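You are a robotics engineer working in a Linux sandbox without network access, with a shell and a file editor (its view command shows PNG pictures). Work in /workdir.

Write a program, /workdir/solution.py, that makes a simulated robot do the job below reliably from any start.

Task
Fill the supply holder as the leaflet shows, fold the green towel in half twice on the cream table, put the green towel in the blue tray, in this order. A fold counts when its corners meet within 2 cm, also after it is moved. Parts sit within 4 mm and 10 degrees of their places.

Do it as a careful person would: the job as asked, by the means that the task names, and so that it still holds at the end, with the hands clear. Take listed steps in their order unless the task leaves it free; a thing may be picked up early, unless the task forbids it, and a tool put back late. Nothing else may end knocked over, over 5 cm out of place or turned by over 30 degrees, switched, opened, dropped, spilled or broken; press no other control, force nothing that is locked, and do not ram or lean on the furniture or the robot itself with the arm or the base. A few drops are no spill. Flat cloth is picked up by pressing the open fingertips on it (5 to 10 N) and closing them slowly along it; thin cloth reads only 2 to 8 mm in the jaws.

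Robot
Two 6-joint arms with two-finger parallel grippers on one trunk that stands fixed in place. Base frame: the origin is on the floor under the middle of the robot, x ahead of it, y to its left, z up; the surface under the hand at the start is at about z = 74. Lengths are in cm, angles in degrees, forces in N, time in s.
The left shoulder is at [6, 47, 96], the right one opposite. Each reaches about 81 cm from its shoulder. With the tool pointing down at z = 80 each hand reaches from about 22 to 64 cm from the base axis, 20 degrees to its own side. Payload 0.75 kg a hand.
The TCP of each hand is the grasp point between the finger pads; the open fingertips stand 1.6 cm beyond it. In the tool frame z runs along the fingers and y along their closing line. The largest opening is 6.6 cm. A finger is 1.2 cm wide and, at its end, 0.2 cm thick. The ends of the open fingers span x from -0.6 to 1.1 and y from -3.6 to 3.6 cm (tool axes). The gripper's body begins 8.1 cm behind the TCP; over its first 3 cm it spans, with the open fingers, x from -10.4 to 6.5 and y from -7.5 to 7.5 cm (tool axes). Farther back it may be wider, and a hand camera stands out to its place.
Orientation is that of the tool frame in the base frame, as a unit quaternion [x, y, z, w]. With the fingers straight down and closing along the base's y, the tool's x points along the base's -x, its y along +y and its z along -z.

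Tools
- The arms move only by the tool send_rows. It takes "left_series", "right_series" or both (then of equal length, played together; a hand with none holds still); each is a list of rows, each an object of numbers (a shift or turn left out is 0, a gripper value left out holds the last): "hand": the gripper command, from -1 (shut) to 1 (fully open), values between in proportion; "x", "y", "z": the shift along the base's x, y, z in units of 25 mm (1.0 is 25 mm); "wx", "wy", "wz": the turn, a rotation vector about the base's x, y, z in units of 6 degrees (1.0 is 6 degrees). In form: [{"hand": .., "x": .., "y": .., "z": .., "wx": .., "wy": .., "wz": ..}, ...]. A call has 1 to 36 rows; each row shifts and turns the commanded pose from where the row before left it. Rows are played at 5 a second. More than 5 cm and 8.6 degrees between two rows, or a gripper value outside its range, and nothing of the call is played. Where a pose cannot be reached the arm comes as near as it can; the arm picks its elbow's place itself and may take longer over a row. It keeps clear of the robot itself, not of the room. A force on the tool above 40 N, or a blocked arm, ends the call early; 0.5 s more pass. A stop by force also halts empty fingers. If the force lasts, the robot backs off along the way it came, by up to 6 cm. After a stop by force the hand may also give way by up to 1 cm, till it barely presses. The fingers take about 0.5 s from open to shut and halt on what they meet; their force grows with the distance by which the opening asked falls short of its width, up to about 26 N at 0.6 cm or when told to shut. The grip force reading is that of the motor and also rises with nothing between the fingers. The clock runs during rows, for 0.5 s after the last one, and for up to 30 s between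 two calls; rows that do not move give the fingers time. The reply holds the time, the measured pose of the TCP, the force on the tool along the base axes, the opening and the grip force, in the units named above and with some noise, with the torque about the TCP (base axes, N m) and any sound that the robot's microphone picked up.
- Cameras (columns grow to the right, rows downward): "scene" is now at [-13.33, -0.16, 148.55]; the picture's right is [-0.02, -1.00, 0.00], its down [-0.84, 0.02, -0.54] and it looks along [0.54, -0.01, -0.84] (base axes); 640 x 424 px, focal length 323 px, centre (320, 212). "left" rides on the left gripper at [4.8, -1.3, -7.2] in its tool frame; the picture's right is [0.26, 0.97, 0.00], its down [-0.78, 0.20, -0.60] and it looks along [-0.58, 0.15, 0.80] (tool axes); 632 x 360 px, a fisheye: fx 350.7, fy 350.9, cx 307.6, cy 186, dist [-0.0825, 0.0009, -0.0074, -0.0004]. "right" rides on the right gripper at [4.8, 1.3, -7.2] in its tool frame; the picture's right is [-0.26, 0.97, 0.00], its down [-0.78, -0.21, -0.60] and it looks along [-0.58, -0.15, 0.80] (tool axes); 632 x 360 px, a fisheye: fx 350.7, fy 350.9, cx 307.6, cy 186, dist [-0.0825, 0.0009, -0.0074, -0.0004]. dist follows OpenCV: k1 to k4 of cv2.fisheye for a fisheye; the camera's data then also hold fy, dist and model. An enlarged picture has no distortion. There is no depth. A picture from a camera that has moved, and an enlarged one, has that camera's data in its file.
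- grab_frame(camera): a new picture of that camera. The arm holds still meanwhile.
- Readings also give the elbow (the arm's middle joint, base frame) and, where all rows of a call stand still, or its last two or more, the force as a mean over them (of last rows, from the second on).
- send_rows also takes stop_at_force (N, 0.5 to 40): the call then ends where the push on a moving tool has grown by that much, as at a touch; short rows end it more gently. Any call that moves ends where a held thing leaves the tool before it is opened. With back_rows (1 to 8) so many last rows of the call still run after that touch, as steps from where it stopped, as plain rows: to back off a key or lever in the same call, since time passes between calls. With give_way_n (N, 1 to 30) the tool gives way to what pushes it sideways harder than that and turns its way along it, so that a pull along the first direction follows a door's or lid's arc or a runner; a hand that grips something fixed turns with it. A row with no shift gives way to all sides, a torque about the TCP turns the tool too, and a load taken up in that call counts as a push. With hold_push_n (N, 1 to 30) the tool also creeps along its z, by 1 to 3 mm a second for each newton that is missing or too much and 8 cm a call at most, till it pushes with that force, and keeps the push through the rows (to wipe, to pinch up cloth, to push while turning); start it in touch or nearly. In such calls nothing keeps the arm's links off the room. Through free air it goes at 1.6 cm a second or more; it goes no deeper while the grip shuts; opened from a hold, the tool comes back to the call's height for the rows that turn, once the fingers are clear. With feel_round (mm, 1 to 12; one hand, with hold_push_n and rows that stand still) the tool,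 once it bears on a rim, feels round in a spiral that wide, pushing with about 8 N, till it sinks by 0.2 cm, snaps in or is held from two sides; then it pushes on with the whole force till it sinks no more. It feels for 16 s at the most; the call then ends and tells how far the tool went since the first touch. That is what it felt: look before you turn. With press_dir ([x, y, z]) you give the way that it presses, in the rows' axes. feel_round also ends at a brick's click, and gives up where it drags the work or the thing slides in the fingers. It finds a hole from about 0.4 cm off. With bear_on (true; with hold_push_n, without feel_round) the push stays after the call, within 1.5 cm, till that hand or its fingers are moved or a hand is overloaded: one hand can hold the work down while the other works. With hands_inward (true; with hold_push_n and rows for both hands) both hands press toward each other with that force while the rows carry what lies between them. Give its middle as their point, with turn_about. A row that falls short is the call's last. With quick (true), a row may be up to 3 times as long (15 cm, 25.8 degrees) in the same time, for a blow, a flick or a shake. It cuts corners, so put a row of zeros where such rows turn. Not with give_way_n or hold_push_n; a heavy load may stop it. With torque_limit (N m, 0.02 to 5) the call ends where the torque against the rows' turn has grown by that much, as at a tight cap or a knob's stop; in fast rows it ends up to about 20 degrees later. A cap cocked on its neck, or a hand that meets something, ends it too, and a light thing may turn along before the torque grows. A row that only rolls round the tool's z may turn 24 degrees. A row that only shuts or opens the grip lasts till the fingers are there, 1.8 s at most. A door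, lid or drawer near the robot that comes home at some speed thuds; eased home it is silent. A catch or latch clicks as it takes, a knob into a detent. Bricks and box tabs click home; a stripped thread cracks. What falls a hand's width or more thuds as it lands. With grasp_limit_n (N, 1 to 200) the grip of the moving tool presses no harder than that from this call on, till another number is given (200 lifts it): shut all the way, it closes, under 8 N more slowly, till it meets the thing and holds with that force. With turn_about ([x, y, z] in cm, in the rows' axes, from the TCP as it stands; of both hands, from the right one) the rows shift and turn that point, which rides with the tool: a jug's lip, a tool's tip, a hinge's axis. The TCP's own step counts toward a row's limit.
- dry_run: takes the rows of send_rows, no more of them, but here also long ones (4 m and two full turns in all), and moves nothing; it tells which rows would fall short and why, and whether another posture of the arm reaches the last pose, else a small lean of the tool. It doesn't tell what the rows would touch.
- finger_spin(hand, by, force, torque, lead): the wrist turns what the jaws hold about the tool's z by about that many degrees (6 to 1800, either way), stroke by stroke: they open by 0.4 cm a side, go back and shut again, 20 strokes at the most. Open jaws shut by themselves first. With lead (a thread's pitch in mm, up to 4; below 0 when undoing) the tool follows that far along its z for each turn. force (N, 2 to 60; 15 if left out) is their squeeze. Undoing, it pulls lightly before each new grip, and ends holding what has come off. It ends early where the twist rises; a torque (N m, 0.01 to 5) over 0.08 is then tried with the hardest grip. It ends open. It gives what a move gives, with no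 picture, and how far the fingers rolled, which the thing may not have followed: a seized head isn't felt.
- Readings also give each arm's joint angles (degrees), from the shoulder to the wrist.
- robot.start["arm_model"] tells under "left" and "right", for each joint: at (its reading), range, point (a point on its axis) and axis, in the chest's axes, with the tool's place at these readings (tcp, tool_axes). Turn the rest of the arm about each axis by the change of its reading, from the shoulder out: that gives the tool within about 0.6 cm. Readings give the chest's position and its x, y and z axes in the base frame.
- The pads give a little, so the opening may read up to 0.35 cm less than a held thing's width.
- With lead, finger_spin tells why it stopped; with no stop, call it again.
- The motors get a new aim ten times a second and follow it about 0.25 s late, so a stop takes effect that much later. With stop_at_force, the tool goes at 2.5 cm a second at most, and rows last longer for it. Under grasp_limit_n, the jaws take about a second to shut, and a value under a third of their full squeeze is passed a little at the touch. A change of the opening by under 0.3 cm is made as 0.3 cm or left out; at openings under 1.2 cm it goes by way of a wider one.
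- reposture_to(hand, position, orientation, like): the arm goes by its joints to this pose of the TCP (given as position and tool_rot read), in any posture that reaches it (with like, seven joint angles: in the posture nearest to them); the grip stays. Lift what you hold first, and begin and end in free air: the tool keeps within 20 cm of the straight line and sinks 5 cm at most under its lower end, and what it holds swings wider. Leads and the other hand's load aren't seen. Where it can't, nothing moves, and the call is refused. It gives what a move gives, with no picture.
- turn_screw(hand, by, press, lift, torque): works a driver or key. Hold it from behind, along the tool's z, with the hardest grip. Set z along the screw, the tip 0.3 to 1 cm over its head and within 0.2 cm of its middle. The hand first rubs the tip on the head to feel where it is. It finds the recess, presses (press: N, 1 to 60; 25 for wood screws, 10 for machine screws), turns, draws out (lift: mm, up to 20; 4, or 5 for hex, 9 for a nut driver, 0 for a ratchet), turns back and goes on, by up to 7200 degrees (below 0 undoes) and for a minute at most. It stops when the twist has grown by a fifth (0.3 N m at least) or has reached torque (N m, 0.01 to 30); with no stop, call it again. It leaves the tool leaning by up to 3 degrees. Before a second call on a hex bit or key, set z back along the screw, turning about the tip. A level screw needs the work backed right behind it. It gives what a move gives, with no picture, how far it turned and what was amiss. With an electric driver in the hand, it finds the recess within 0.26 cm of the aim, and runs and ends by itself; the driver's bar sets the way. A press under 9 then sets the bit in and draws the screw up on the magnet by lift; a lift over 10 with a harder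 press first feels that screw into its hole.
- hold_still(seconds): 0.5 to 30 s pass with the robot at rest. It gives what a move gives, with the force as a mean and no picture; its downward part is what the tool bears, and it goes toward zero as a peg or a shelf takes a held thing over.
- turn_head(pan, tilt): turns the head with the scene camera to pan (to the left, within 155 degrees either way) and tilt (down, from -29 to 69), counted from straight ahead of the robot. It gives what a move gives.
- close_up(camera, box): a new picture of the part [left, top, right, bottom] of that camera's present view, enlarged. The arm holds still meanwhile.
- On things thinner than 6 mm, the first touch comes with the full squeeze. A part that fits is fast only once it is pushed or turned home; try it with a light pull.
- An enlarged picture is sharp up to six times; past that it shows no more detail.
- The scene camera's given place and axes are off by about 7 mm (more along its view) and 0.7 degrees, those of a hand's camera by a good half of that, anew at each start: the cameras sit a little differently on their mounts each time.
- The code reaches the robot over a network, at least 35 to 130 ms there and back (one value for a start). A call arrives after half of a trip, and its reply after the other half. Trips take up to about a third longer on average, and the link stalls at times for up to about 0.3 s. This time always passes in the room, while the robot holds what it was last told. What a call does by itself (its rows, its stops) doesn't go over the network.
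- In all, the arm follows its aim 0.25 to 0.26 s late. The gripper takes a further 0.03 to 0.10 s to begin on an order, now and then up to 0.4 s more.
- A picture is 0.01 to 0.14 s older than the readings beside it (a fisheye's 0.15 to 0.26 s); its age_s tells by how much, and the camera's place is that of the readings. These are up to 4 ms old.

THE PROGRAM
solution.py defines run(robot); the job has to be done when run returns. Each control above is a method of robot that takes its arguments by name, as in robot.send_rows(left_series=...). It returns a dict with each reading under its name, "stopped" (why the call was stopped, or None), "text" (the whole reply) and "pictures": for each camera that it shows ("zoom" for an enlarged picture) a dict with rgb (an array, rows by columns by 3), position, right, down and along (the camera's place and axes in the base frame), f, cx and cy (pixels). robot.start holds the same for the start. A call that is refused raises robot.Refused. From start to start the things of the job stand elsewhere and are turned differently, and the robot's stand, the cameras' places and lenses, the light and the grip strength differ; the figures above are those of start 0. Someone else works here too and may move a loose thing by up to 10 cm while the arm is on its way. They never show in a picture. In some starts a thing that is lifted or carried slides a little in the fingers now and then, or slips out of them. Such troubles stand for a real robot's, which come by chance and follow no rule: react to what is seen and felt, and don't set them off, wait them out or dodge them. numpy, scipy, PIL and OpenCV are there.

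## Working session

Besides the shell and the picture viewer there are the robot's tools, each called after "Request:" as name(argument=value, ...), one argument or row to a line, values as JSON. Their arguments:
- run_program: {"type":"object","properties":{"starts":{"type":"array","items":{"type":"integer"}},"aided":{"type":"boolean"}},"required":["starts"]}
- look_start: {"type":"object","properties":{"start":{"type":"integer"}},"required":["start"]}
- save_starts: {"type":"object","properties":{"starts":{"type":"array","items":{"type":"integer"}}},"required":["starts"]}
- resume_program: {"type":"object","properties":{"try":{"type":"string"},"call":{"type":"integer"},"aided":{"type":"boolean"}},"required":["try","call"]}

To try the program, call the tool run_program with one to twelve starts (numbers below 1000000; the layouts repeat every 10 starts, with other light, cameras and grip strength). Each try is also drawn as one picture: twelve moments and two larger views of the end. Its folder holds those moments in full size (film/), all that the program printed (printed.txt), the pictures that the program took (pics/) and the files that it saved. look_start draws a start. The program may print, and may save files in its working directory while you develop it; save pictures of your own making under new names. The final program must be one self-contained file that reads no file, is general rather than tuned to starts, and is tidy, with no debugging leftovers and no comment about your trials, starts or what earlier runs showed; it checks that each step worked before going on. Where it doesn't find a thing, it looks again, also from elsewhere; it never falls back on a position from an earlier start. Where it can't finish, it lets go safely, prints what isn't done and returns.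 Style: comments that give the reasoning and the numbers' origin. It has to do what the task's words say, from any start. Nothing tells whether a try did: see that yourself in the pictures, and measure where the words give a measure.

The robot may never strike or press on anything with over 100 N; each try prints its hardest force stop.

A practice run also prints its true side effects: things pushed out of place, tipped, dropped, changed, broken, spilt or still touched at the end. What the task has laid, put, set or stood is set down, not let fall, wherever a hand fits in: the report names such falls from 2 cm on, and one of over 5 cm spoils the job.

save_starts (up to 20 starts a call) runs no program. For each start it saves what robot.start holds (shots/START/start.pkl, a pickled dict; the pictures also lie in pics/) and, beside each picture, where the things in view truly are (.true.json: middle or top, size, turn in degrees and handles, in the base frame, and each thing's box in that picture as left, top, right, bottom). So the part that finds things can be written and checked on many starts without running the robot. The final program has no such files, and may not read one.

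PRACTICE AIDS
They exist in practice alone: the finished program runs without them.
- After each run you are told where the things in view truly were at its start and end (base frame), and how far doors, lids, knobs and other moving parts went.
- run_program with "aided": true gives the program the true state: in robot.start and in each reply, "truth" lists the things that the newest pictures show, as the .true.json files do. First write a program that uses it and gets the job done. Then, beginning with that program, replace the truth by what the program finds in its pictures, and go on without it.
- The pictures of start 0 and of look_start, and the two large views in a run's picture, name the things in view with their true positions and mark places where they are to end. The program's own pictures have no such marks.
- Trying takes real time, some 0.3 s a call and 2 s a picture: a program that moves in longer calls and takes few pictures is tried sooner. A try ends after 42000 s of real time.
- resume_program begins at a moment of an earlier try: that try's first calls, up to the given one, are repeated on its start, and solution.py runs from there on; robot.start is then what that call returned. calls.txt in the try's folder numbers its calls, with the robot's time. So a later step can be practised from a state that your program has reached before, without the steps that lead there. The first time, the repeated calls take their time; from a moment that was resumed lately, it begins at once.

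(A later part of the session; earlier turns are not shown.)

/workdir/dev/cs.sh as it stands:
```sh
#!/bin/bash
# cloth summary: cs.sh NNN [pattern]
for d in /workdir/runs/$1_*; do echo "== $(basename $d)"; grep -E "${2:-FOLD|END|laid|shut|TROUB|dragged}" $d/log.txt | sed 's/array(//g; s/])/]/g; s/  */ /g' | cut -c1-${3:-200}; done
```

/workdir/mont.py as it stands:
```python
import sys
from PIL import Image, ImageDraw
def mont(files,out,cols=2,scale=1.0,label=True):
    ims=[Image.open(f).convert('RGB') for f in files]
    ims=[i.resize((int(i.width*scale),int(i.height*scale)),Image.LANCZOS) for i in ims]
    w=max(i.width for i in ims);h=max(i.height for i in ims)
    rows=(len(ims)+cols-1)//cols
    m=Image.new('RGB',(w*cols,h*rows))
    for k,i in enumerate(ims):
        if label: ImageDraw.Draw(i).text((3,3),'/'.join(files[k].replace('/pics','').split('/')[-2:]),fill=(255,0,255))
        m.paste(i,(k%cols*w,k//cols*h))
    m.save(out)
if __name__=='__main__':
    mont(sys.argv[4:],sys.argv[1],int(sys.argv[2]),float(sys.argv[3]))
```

Request:
run_program(
  starts=[103,104,105,106],
  aided=true,
)

```text
start 103: the program ran to its end; ended at 116 s after 67 calls; force stops 0; side effects: none; picture: runs/047_start103/film.png
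truly, at the start (base frame, cm): green wire spool middle [32.6, 54.3, 75.5], turned -175.0 degrees; red wire spool middle [37.7, 35.2, 75.5], turned -91.0 degrees; black wire spool middle [39.2, 27.9, 75.5], turned 89.0 degrees; glue bottle middle [47.2, 51.1, 77.9], turned -42.0 degrees; blue fuse jar middle [44.4, 42.1, 76.1], turned -132.0 degrees; yellow grease pot middle [30.3, 42.2, 75.6], turned -99.0 degrees; green towel middle [46.2, -1.3, 74.1], its own corners [[30.3, 18.4, 74.1], [33.5, -21.6, 74.1], [61.2, -20.5, 74.1], [58.0, 19.5, 74.1]], 100% lying open; cream table top [60.0, 1.5, 74.0], turned -90.0 degrees; towel tray top [45.0, -33.0, 74.4], turned -90.0 degrees; blue tray middle [45.0, -33.0, 75.7], turned -90.0 degrees; leaflet middle [75.7, 21.2, 87.3], turned -91.0 degrees
truly, at the end (base frame, cm): green wire spool middle [32.6, 54.3, 75.5], turned -175.0 degrees; red wire spool middle [37.7, 35.2, 75.5], turned -91.0 degrees; black wire spool middle [39.2, 27.9, 75.5], turned 89.0 degrees; glue bottle middle [47.2, 51.1, 77.9], turned -42.0 degrees; blue fuse jar middle [44.4, 42.1, 76.1], turned -132.0 degrees; yellow grease pot middle [30.3, 42.2, 75.6], turned -99.0 degrees; green towel middle [45.3, -33.5, 75.1], its own corners [[35.3, -38.5, 74.5], [36.1, -40.4, 74.7], [35.9, -39.8, 76.2], [38.0, -40.4, 74.5]], 27% lying open; cream table top [60.0, 1.5, 74.0], turned -90.0 degrees; towel tray top [45.1, -33.2, 74.4], turned -90.0 degrees; blue tray middle [45.1, -33.2, 75.7], turned -90.0 degrees

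start 104: the program ran to its end; ended at 119 s after 68 calls; force stops 0; side effects: none; picture: runs/047_start104/film.png
truly, at the start (base frame, cm): green wire spool middle [44.1, 29.9, 75.5], turned 84.0 degrees; red wire spool middle [34.8, 27.6, 75.5], turned 148.0 degrees; black wire spool middle [34.0, 43.8, 75.5], turned 72.0 degrees; glue bottle middle [42.9, 53.7, 77.9], turned -149.0 degrees; blue fuse jar middle [55.1, 51.4, 76.1], turned 86.0 degrees; yellow grease pot middle [30.4, 36.1, 75.6], turned 148.0 degrees; green towel middle [47.6, -1.1, 74.1], its own corners [[31.8, 18.6, 74.1], [34.8, -21.4, 74.1], [62.5, -20.4, 74.1], [59.5, 19.6, 74.1]], 100% lying open; cream table top [60.0, 1.5, 74.0], turned -90.0 degrees; towel tray top [45.0, -33.0, 74.4], turned -90.0 degrees; blue tray middle [45.0, -33.0, 75.7], turned -90.0 degrees
truly, at the end (base frame, cm): green wire spool middle [44.1, 29.9, 75.5], turned 84.0 degrees; red wire spool middle [34.8, 27.6, 75.5], turned 148.0 degrees; black wire spool middle [34.0, 43.8, 75.5], turned 72.0 degrees; glue bottle middle [42.9, 53.7, 77.9], turned -149.0 degrees; blue fuse jar middle [55.1, 51.4, 76.1], turned 86.0 degrees; yellow grease pot middle [30.4, 36.1, 75.6], turned 148.0 degrees; green towel middle [45.4, -33.2, 75.5], its own corners [[35.6, -39.2, 74.5], [35.1, -37.7, 74.5], [36.7, -38.4, 75.6], [37.4, -39.6, 74.5]], 27% lying open; cream table top [60.0, 1.5, 74.0], turned -90.0 degrees; towel tray top [45.0, -33.0, 74.4], turned -90.0 degrees; blue tray middle [45.0, -33.0, 75.7], turned -90.0 degrees

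start 105: the program ran to its end; ended at 121 s after 68 calls; force stops 0; side effects: none; picture: runs/047_start105/film.png
truly, at the start (base frame, cm): green wire spool middle [48.8, 53.8, 75.5], turned -96.0 degrees; red wire spool middle [43.6, 30.4, 75.5], turned 112.0 degrees; black wire spool middle [36.6, 29.2, 75.5], turned -179.0 degrees; glue bottle middle [39.0, 47.2, 77.9], turned -130.0 degrees; blue fuse jar middle [27.7, 30.0, 76.1], turned -71.0 degrees; yellow grease pot middle [38.2, 39.0, 75.6], turned 31.0 degrees; green towel middle [50.7, 0.0, 74.1], its own corners [[35.8, 20.4, 74.1], [37.0, -19.7, 74.1], [64.7, -19.9, 74.1], [63.5, 20.2, 74.1]], 100% lying open; cream table top [60.0, 1.5, 74.0], turned -90.0 degrees; towel tray top [45.0, -33.0, 74.4], turned -90.0 degrees; blue tray middle [45.0, -33.0, 75.7], turned -90.0 degrees; leaflet middle [80.8, 35.4, 87.3], turned -95.0 degrees
truly, at the end (base frame, cm): green wire spool middle [48.8, 53.8, 75.5], turned -96.0 degrees; red wire spool middle [43.6, 30.4, 75.5], turned 112.0 degrees; black wire spool middle [36.6, 29.2, 75.5], turned -179.0 degrees; glue bottle middle [39.0, 47.2, 77.9], turned -130.0 degrees; blue fuse jar middle [27.7, 30.0, 76.1], turned -71.0 degrees; yellow grease pot middle [38.2, 39.0, 75.6], turned 31.0 degrees; green towel middle [45.4, -32.5, 74.9], its own corners [[35.7, -38.9, 74.5], [35.2, -39.4, 74.7], [36.9, -40.2, 74.6], [36.3, -36.0, 74.5]], 28% lying open; cream table top [60.0, 1.5, 74.0], turned -90.0 degrees; towel tray top [45.0, -33.0, 74.4], turned -90.0 degrees; blue tray middle [45.0, -33.0, 75.7], turned -90.0 degrees

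start 106: the program ran to its end; ended at 121 s after 68 calls; force stops 0; side effects: none; picture: runs/047_start106/film.png
truly, at the start (base frame, cm): green wire spool middle [37.6, 50.0, 75.5], turned 9.0 degrees; red wire spool middle [33.7, 41.1, 75.5], turned 110.0 degrees; black wire spool middle [39.0, 30.3, 75.5], turned -22.0 degrees; glue bottle middle [30.3, 33.9, 77.9], turned 122.0 degrees; blue fuse jar middle [26.6, 51.7, 76.1], turned -160.0 degrees; yellow grease pot middle [26.2, 41.6, 75.6], turned 119.0 degrees; green towel middle [43.9, 1.6, 74.1], its own corners [[30.1, 22.7, 74.1], [29.3, -17.4, 74.1], [57.0, -19.0, 74.1], [57.8, 21.1, 74.1]], 100% lying open; cream table top [55.0, 1.5, 74.0], turned -90.0 degrees; towel tray top [40.0, -33.0, 74.4], turned -90.0 degrees; blue tray middle [40.0, -33.0, 75.7], turned -90.0 degrees; leaflet middle [71.9, 22.1, 87.3], turned -93.0 degrees
truly, at the end (base frame, cm): green wire spool middle [37.6, 50.0, 75.5], turned 9.0 degrees; red wire spool middle [33.7, 41.1, 75.5], turned 110.0 degrees; black wire spool middle [39.0, 30.3, 75.5], turned -22.0 degrees; glue bottle middle [30.3, 33.9, 77.9], turned 122.0 degrees; blue fuse jar middle [26.6, 51.7, 76.1], turned -160.0 degrees; yellow grease pot middle [26.2, 41.6, 75.6], turned 119.0 degrees; green towel middle [40.9, -33.8, 74.9], its own corners [[31.1, -39.3, 74.5], [30.2, -38.9, 74.5], [30.4, -38.5, 74.7], [33.5, -39.7, 74.5]], 27% lying open; cream table top [55.0, 1.5, 74.0], turned -90.0 degrees; towel tray top [40.0, -33.0, 74.4], turned -90.0 degrees; blue tray middle [40.0, -33.0, 75.7], turned -90.0 degrees; leaflet middle [71.9, 22.1, 87.3], turned -93.0 degrees
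```

```bash
cd /workdir; dev/cs.sh 047 'PINCH|FOLD|END|TROUB|shut|sight left|dragged' 150; python3 mont.py pics/a.png 4 0.6 $(for k in 1 3 6; do for s in 103 104 105 106; do  echo runs/047_start$s/k00$k.jpg; done; done)
```

```text
== 047_start103
[26] sight left 0.9913513 [ 0.06 -2.45 0.27 0.33 0.26 0.33] [-0.57 0.03 0.43]
[69] sight left 0.9725388 [0.57 0.22 0.11 0.71 0.38 0.13] [-0.57 0.03 0.43]
[175] shut [([46.06, 15.43, 74.59], 0.48, [ -0.55, -1.69, -85.32]), ([ 48.51, -17.3 , 74.53], 0.43, [ 0.11, -1.28, 94.59])]
[177] PINCH 0.5 [ 2.7 -2. 3.3 -1.8]
[254] FOLD1 L [ 0.6 -1.5 0. ] R [ 0.8 -1.3 -0.1] open 0.52 top 75.8 [31.5, 20.3, 74.1]+[[0.5, -40.1, 0.1], [1.3, -41.4, 0.0], [0.6, -1.5, 0.0]] max 41
[295] shut [([ 41.28, -15.75, 74.87], 0.65, [ 8.2 , -25.82, -2.03])]
[317] dragged 25 [30.9, 0.9, 74.2]+[[2.6, -33.8, 14.4], [5.8, -32.6, 13.1], [0.7, -1.3, -0.1]] max 36.8 top 93.0
[372] FOLD2 [30.9, 0.9, 74.3]+[[-1.0, -1.5, 0.1], [0.2, -1.2, 0.9], [0.7, -1.3, -0.2]] max 1.8 top 76.8
[428] shut [([36.32, -5.15, 74.61], 0.7, [-5.02, -1.71, 5.11])]
[515] SNAP END 6 [35.3, -38.5, 74.5]+[[0.8, -1.9, 0.2], [0.6, -1.3, 1.7], [2.7, -1.9, 0.0]] max 3.3 top 76.9 6.0 [ 25.37 -49.47 103.9 ]
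== 047_start104
[27] sight left 0.89097404 [ 0.44 0.46 -1.95 -0.26 -0.3 0.14] [-0.35 -0.48 0.08]
[77] sight left 0.9280479 [ 0.22 0.35 -0.09 0.34 0.03 0.05] [-0.35 -0.48 0.08]
[158] shut [([46.43, 14.33, 74.44], 0.21, [ -0.61, -0.97, -85.23]), ([ 48.94, -18.25, 74.47], 0.21, [ 0.35, -0.41, 94.59])]
[160] PINCH 0.5 [ 3. -1.6 2.8 -1.3]
[236] FOLD1 L [ 0.4 -1.5 0. ] R [ 0.3 -1.4 -0.2] open 0.53 top 75.8 [33.1, 21.7, 74.1]+[[-0.1, -40.1, 0.2], [0.2, -41.5, 0.0], [0.4, -1.5, 0.0]] max 4
[283] shut [([ 40.58, -16.13, 74.87], 0.42, [ 6.96, -30.98, -2.97])]
[304] dragged 30 [29.9, 0.3, 74.3]+[[4.6, -30.3, 15.1], [6.0, -32.0, 13.7], [0.9, -0.5, -0.2]] max 35.3 top 93.0
[367] FOLD2 [29.8, 0.3, 74.2]+[[0.6, 0.3, 0.8], [0.4, -1.2, 0.6], [1.0, -0.5, -0.1]] max 1.5 top 77.8
[423] shut [([33.45, -6.37, 74.61], 0.46, [-5.51, -0.88, 1.45])]
[535] SNAP END 6 [35.6, -39.2, 74.5]+[[-0.5, 1.5, 0.0], [1.1, 0.8, 1.1], [1.8, -0.4, 0.0]] max 3.0 top 78.6 6.03 [ 25.26 -49.54 103.73]
== 047_start105
[27] sight left 0.96189684 [ 3.59 -1.41 -0.13 -0.4 0.78 -0.64] [-0.41 0.18 -0. ]
[71] sight left 0.9303832 [ 0.14 -0.43 0.09 -0.18 0.23 0.07] [-0.41 0.18 -0. ]
[163] shut [([49.75, 17.18, 73.66], 0.24, [ 0.05, -1.39, -87.93]), ([ 51.57, -15.15, 74.5 ], 0.2, [ 0.59, -1.75, 92.09])]
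[165] PINCH 0.5 [ 3.8 -5.4 4.3 -1.1]
[256] FOLD1 L [ 4.2 -0.4 0. ] R [ 0.4 0.1 -0.1] open 0.52 top 76.6 [34.2, 20.0, 74.1]+[[-0.9, -40.0, 0.1], [-0.5, -39.9, 0.0], [4.2, -0.4, 0.0]] max 4
[306] shut [([ 40. , -15.72, 74.8 ], 1.02, [ 6.25, -25.49, -4.62])]
[328] dragged 25 [32.2, -0.8, 74.1]+[[3.5, -30.9, 15.5], [3.4, -30.9, 15.4], [3.8, 0.3, 0.0]] max 34.8 top 93.1
[393] FOLD2 [32.2, -0.9, 74.1]+[[0.4, 0.6, 0.3], [0.1, -0.8, 0.3], [3.8, 0.3, 0.0]] max 3.9 top 76.6
[451] shut [([36.57, -5.48, 74.57], 0.76, [-5.01, -1.83, 7.43])]
[560] SNAP END 6 [35.7, -38.9, 74.5]+[[-0.5, -0.5, 0.2], [1.2, -1.3, 0.1], [0.6, 2.9, 0.0]] max 4.2 top 77.0 6.01 [ 25.25 -49.43 103.75]
== 047_start106
[26] sight left 0.9841497 [ 0.33 0.79 -2.21 -2.6 0.44 0.46] None
[69] sight left 0.97759914 [ 0.5 -0.51 -0.15 0.61 1.23 -0.22] None
[164] shut [([42.57, 18.39, 74.37], 0.22, [ 0.09, -1.28, -90.74]), ([ 41.8 , -14.74, 74.29], 0.22, [-0.1 , -1.4 , 89.18])]
[166] PINCH 0.5 [ 3.1 -1.9 2.8 -1.8]
[245] FOLD1 L [ 0.6 -1.5 -0.1] R [ 0.5 -1.2 -0.1] open 0.53 top 75.9 [34.9, 21.0, 74.2]+[[-0.1, -40.2, 0.0], [0.4, -41.4, -0.1], [0.6, -1.5, -0.1]] ma
[286] shut [([ 41.34, -15.57, 74.78], 0.31, [ 8.57, -32.29, -2.83])]
[309] dragged 30 [33.4, 0.9, 74.2]+[[1.6, -32.7, 16.6], [3.4, -33.8, 14.9], [0.8, -1.2, -0.1]] max 37.1 top 92.4
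[367] FOLD2 [33.4, 1.0, 74.3]+[[0.0, 0.0, 0.1], [0.2, -0.6, 0.8], [0.8, -1.3, -0.2]] max 1.6 top 76.1
[422] shut [([36.09, -4.71, 74.54], 0.37, [-3.9 , -1.73, 2.41])]
[525] SNAP END 6 [31.1, -39.3, 74.5]+[[-0.9, 0.4, 0.0], [-0.7, 0.8, 0.2], [2.4, -0.4, 0.0]] max 3.4 top 77.0 6.05 [ 25.07 -49.5 103.56]
```

View /workdir/pics/a.png

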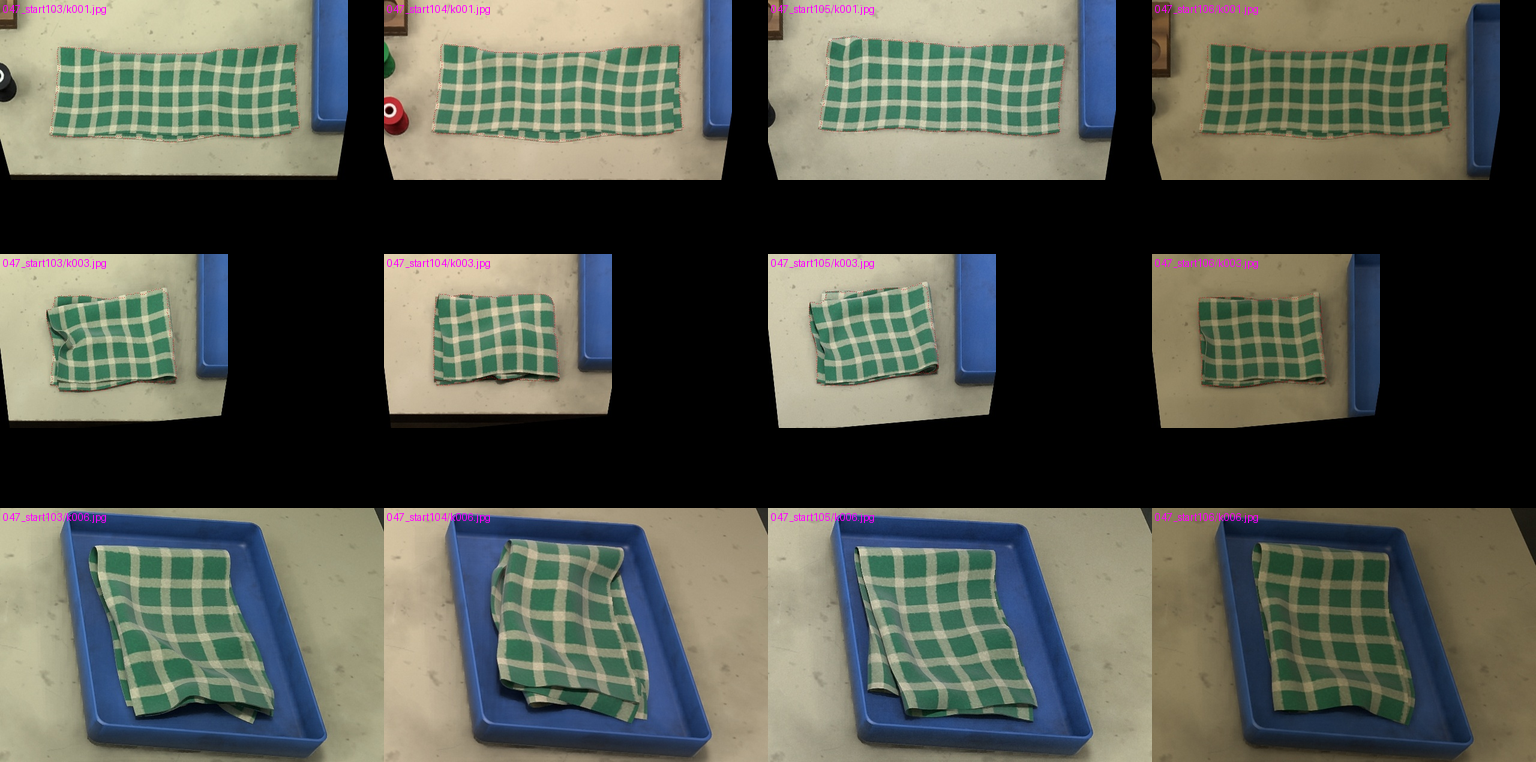

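```bash
cd /workdir
sed -n '/^def table_colour/,$p' src/15_things.py; grep -E "level|shut" runs/047_start105/log.txt | head -2 | sed 's/array(//g; s/])/]/g; s/  */ /g'; sed -n 20,27p runs/047_start105/calls.txt
```

```text
def table_colour(view):
    """Exposure and colour cast differ between pictures; the bare table is the commonest pale yellowish tone."""
    uv = np.dstack(np.meshgrid(np.arange(0, view.size[0], 4), np.arange(0, view.size[1], 4)))
    rgb = view.rgb[::4, ::4].astype(np.float32)
    hue, saturation, value = cv2.cvtColor(rgb, cv2.COLOR_RGB2HSV).transpose(2, 0, 1)
    pale = (hue > 25) & (hue < 70) & (saturation > 0.14) & (saturation < 0.42) & (value > 50)
    pale &= view.rays(uv)[..., 2] < -0.6   # flatter rays meet the leaflet or the wall
    if pale.sum() < 60:
        return 160 * CREAM
    return np.median(rgb[pale & (value >= np.percentile(value[pale], 30))], axis=0)


def colour_map(view, name):
    """For each pixel, from 0 to 1, how well it has that colour."""
    if name not in view.maps:
        if "hsv" not in view.maps:
            balanced = blur(view.rgb, 0.7) * (CREAM / view.maps.get("table", table_colour(view)))
            view.maps["hsv"] = cv2.cvtColor(balanced.astype(np.float32), cv2.COLOR_RGB2HSV)
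            view.maps["hsv"][..., 0] = (view.maps["hsv"][..., 0] + 60) % 360 - 60
        low, high = np.array(COLOURS[name], np.float32).T
        hsv = view.maps["hsv"]
        view.maps[name] = np.clip(0.5 + np.minimum(hsv - low, high - hsv) / np.float32([6, 0.1, 0.15]), 0, 1).prod(2)
    return view.maps[name]


def part_scores(view, part, feet, mask=None):
    """How well the picture shows the part, turned as it is now, with its foot at each of the places feet.

    1 is a full match of its colours with none of its main colour round about; mask marks hidden pixels.
    """
    points, normals, areas, colours = part.patches()
    points, normals = feet[:, None] + points @ part.axes.T, normals @ part.axes.T
    weights = areas * np.clip((unit(view.pos - points) * normals).sum(2) - 0.15, 0, None)
    uv = view.project(points)
    whole = weights.sum(1)
    weights = weights * view.inside(uv) * (1 if mask is None else 1 - sample(mask, uv))
    match = np.zeros(weights.shape)
    for colour in set(colours):
        match[:, colours == colour] = sample(colour_map(view, colour), uv[:, colours == colour])
    score = np.ones(len(feet))
    for colour in set(colours):  # each colour has to be there, however small its area; a hidden one tells nothing
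        own = colours == colour
        score *= ((weights * match)[:, own].sum(1) + 0.007 * whole) / (weights[:, own].sum(1) + 0.01 * whole)
    halo = ring([0, 0, part.height], part.top_radius + 0.6, 0.8)[:, :3] @ part.axes.T
    outward, halo = unit(halo - halo.mean(0)), feet[:, None] + halo
    uv = view.project(halo)
    beyond = ((unit(view.pos - halo) * outward).sum(2) < 0) * view.inside(uv) * (1 if mask is None else 1 - sample(mask, uv))
    spill = (sample(colour_map(view, part.colour), uv) * beyond).sum(1) / (beyond.sum(1) + 0.5)
    return score ** (1 / len(set(colours))) * (1 - spill) * (weights.sum(1) > 0.5 * whole)


def best_foot(view, part, feet, mask=None):
    """The best of these places for the part, refined between them, and its score."""
    scores = part_scores(view, part, feet, mask)
    fine = feet[np.argsort(scores)[-6:], None] + at(list(itertools.product(np.arange(-0.3, 0.31, 0.15), repeat=2)), 0)
    scores = part_scores(view, part, fine.reshape(-1, 3), mask)
    return fine.reshape(-1, 3)[scores.argmax()], scores.max()


def edge_offsets(image, uv, normals, reach):
    """How far along its normal the nearest clear step of colour lies from each pixel; NaN where there is none."""
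    steps = np.arange(-reach - 1, reach + 1.01, 0.5)
    across = uv[:, None] + steps[:, None] * normals[:, None]
    along = normals[:, None, ::-1] * [1, -1]
    profile = np.mean([sample(image, across + k * along) for k in (-1.5, 0, 1.5)], axis=0)
    slope, steps = norm(profile[:, 2:] - profile[:, :-2]), steps[1:-1]
    best, rows = np.argmax((slope * np.exp(-0.5 * (steps / reach) ** 2))[:, 1:-1], 1) + 1, np.arange(len(uv))
    a, b, c = (slope[rows, best + k] for k in (-1, 0, 1))
    offsets = steps[best] + 0.25 * np.clip((a - c) / (a - 2 * b + c - 1e-9), -1, 1)
    return np.where((b > 3.5) & (b >= a) & (b >= c), offsets, np.nan)


def seen_edges(view, thing, others=(), mask=None):
    """The thing's edge points that nothing hides in this picture: places, pixels, and the edges' normals there."""
    edges = thing.edges(thing.local(view.pos))
    points, tangents = thing.world(edges[:, :3]), edges[:, 3:] @ thing.axes.T
    uv = view.project(points)
    sight = points[:, None] + unit(view.pos - points)[:, None] * np.geomspace(0.12, 11, 22)[:, None]
    clear = view.inside(uv, 5) & (thing.distance(sight).min(1) > -0.02)
    for other in others:
        clear &= other.distance(sight).min(1) > 0.15
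    if mask is not None:
        clear &= sample(mask, uv) == 0
    along = unit(view.project(points + 0.01 * tangents) - uv)
    return points[clear], uv[clear], along[clear, ::-1] * [1, -1]


def align(view, thing, spread, reaches, pivot=None, start=None, others=(), mask=None):
    """Turn (about pivot) and shift a thing till its edges lie on the picture's.

    spread is how far each of the six may be expected to be off, reaches are the search widths in pixels.
    Returns the change and the share of the visible edge points that found an edge within 1.2 pixels.
    """
    pivot = thing.pos if pivot is None else pivot
    change, share = np.zeros(6) if start is None else np.array(start, float), 0.0
    image, prior = blur(view.rgb, 0.7), np.diag(1 / np.maximum(spread, 1e-3) ** 2)
    for reach in reaches:
        points, uv, normals = seen_edges(view, thing.moved(change, pivot), others, mask)
        if len(points) < 20:
            return change, 0.0
        offsets = edge_offsets(image, uv, normals, reach)
        found = np.isfinite(offsets)
        arms = points - pivot - change[3:]
        moves = [np.cross(np.radians(e), arms) for e in np.eye(3)] + list(np.eye(3))
        slopes = np.column_stack([((view.project(points + 0.01 * m) - uv) * normals).sum(1) * 100 for m in moves])[found]
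        step, offsets = np.zeros(6), offsets[found]
        for _ in range(6):  # Cauchy weights; neighbouring points err alike, so each counts for a tenth
            weights = 0.1 / ((0.2 * reach) ** 2 + (offsets - slopes @ step) ** 2)
            step = np.linalg.solve((slopes.T * weights) @ slopes + prior, (slopes.T * weights) @ offsets - prior @ change)
        change = change + step
        share = np.sum(np.abs(offsets - slopes @ step) < 1.2) / len(points)
    return change, share


def rough_shift(view, thing, span, others=(), mask=None):
    """The level shift, up to span cm, that lays most of the thing's edges on steps in the picture."""
    points, _, normals = seen_edges(view, thing, others, mask)
    shifts = at(list(itertools.product(np.arange(-span, span + 0.01, 0.2), repeat=2)), 0)
    uv, image = view.project(points + shifts[:, None]), blur(view.rgb, 1.5)
    steps = np.minimum(norm(sample(image, uv + 2 * normals) - sample(image, uv - 2 * normals)), 25)
    steps = np.where(view.inside(uv, 4) & (True if mask is None else sample(mask, uv) == 0), steps, 8)
    return np.r_[0, 0, 0, shifts[steps.sum(1).argmax()]]


def blobs(mask, close=0, least=1):
    """Outer contours of a mask's patches, the largest first."""
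    mask = cv2.morphologyEx(mask.astype(np.uint8), cv2.MORPH_CLOSE, disc(close))
    contours = cv2.findContours(mask, cv2.RETR_EXTERNAL, cv2.CHAIN_APPROX_NONE)[0]
    return sorted((c[:, 0] for c in contours if cv2.contourArea(c) >= least), key=lambda c: -cv2.contourArea(c))


def filled(contour, shape):
    return cv2.fillPoly(np.zeros(shape[:2], np.uint8), [np.round(contour).astype(np.int32)], 1)
[113] level [([ 0.27, -0.23, -0.35], [-0.18, -0.63, -0.18], [-6.9, 4.0, 15.4], [0.13, -0.1, 0.02], ([0.68, 0.55, 0.45], [ 0.45, -0.16, -0.3 ], [-6.9, -4.8, 14.9], [-0.18, -0.36, -0.08]]
[163] shut [([49.75, 17.18, 73.66], 0.24, [ 0.05, -1.39, -87.93]), ([ 51.57, -15.15, 74.5 ], 0.2, [ 0.59, -1.75, 92.09])]
20 27.9 s grab_frame
21 32.9 s send_rows
22 34.0 s hold_still
23 34.1 s grab_frame
24 35.9 s hold_still
25 36.0 s grab_frame
26 37.8 s send_rows
27 38.8 s send_rows
```

```bash
cd /workdir && wc -l src/*.py dev/*.py
```

```text
   135 src/10_geometry.py
   301 src/15_things.py
   253 src/20_robot.py
    92 src/30_calib.py
   213 src/40_survey.py
   226 src/50_fill.py
   182 src/60_cloth.py
    40 dev/base0.py
   166 dev/cloth_NL.py
   185 dev/cloth_T1.py
    61 dev/devlib.py
   140 dev/devlib_old.py
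    59 dev/exp1.py
    27 dev/exp10.py
    18 dev/exp11.py
    18 dev/exp12.py
    16 dev/exp13.py
     7 dev/exp14.py
    11 dev/exp15.py
    24 dev/exp16.py
     5 dev/exp17.py
    13 dev/exp18.py
    17 dev/exp19.py
    26 dev/exp2.py
    14 dev/exp20.py
    11 dev/exp21.py
     4 dev/exp22.py
     6 dev/exp23.py
    14 dev/exp24.py
     7 dev/exp25.py
    44 dev/exp26.py
    18 dev/exp27.py
    25 dev/exp3.py
    15 dev/exp4.py
    22 dev/exp5.py
    19 dev/exp6.py
    19 dev/exp7.py
    17 dev/exp8.py
    17 dev/exp9.py
   104 dev/fit_holder.py
    54 dev/fit_holder2.py
    45 dev/fit_parts.py
    29 dev/ik.py
    35 dev/jfit.py
    15 dev/joints.py
    20 dev/lib.py
    11 dev/off.py
    18 dev/shape.py
    16 dev/t_parts.py
     9 dev/t_survey.py
    52 dev/towel_align.py
  2895 total
```

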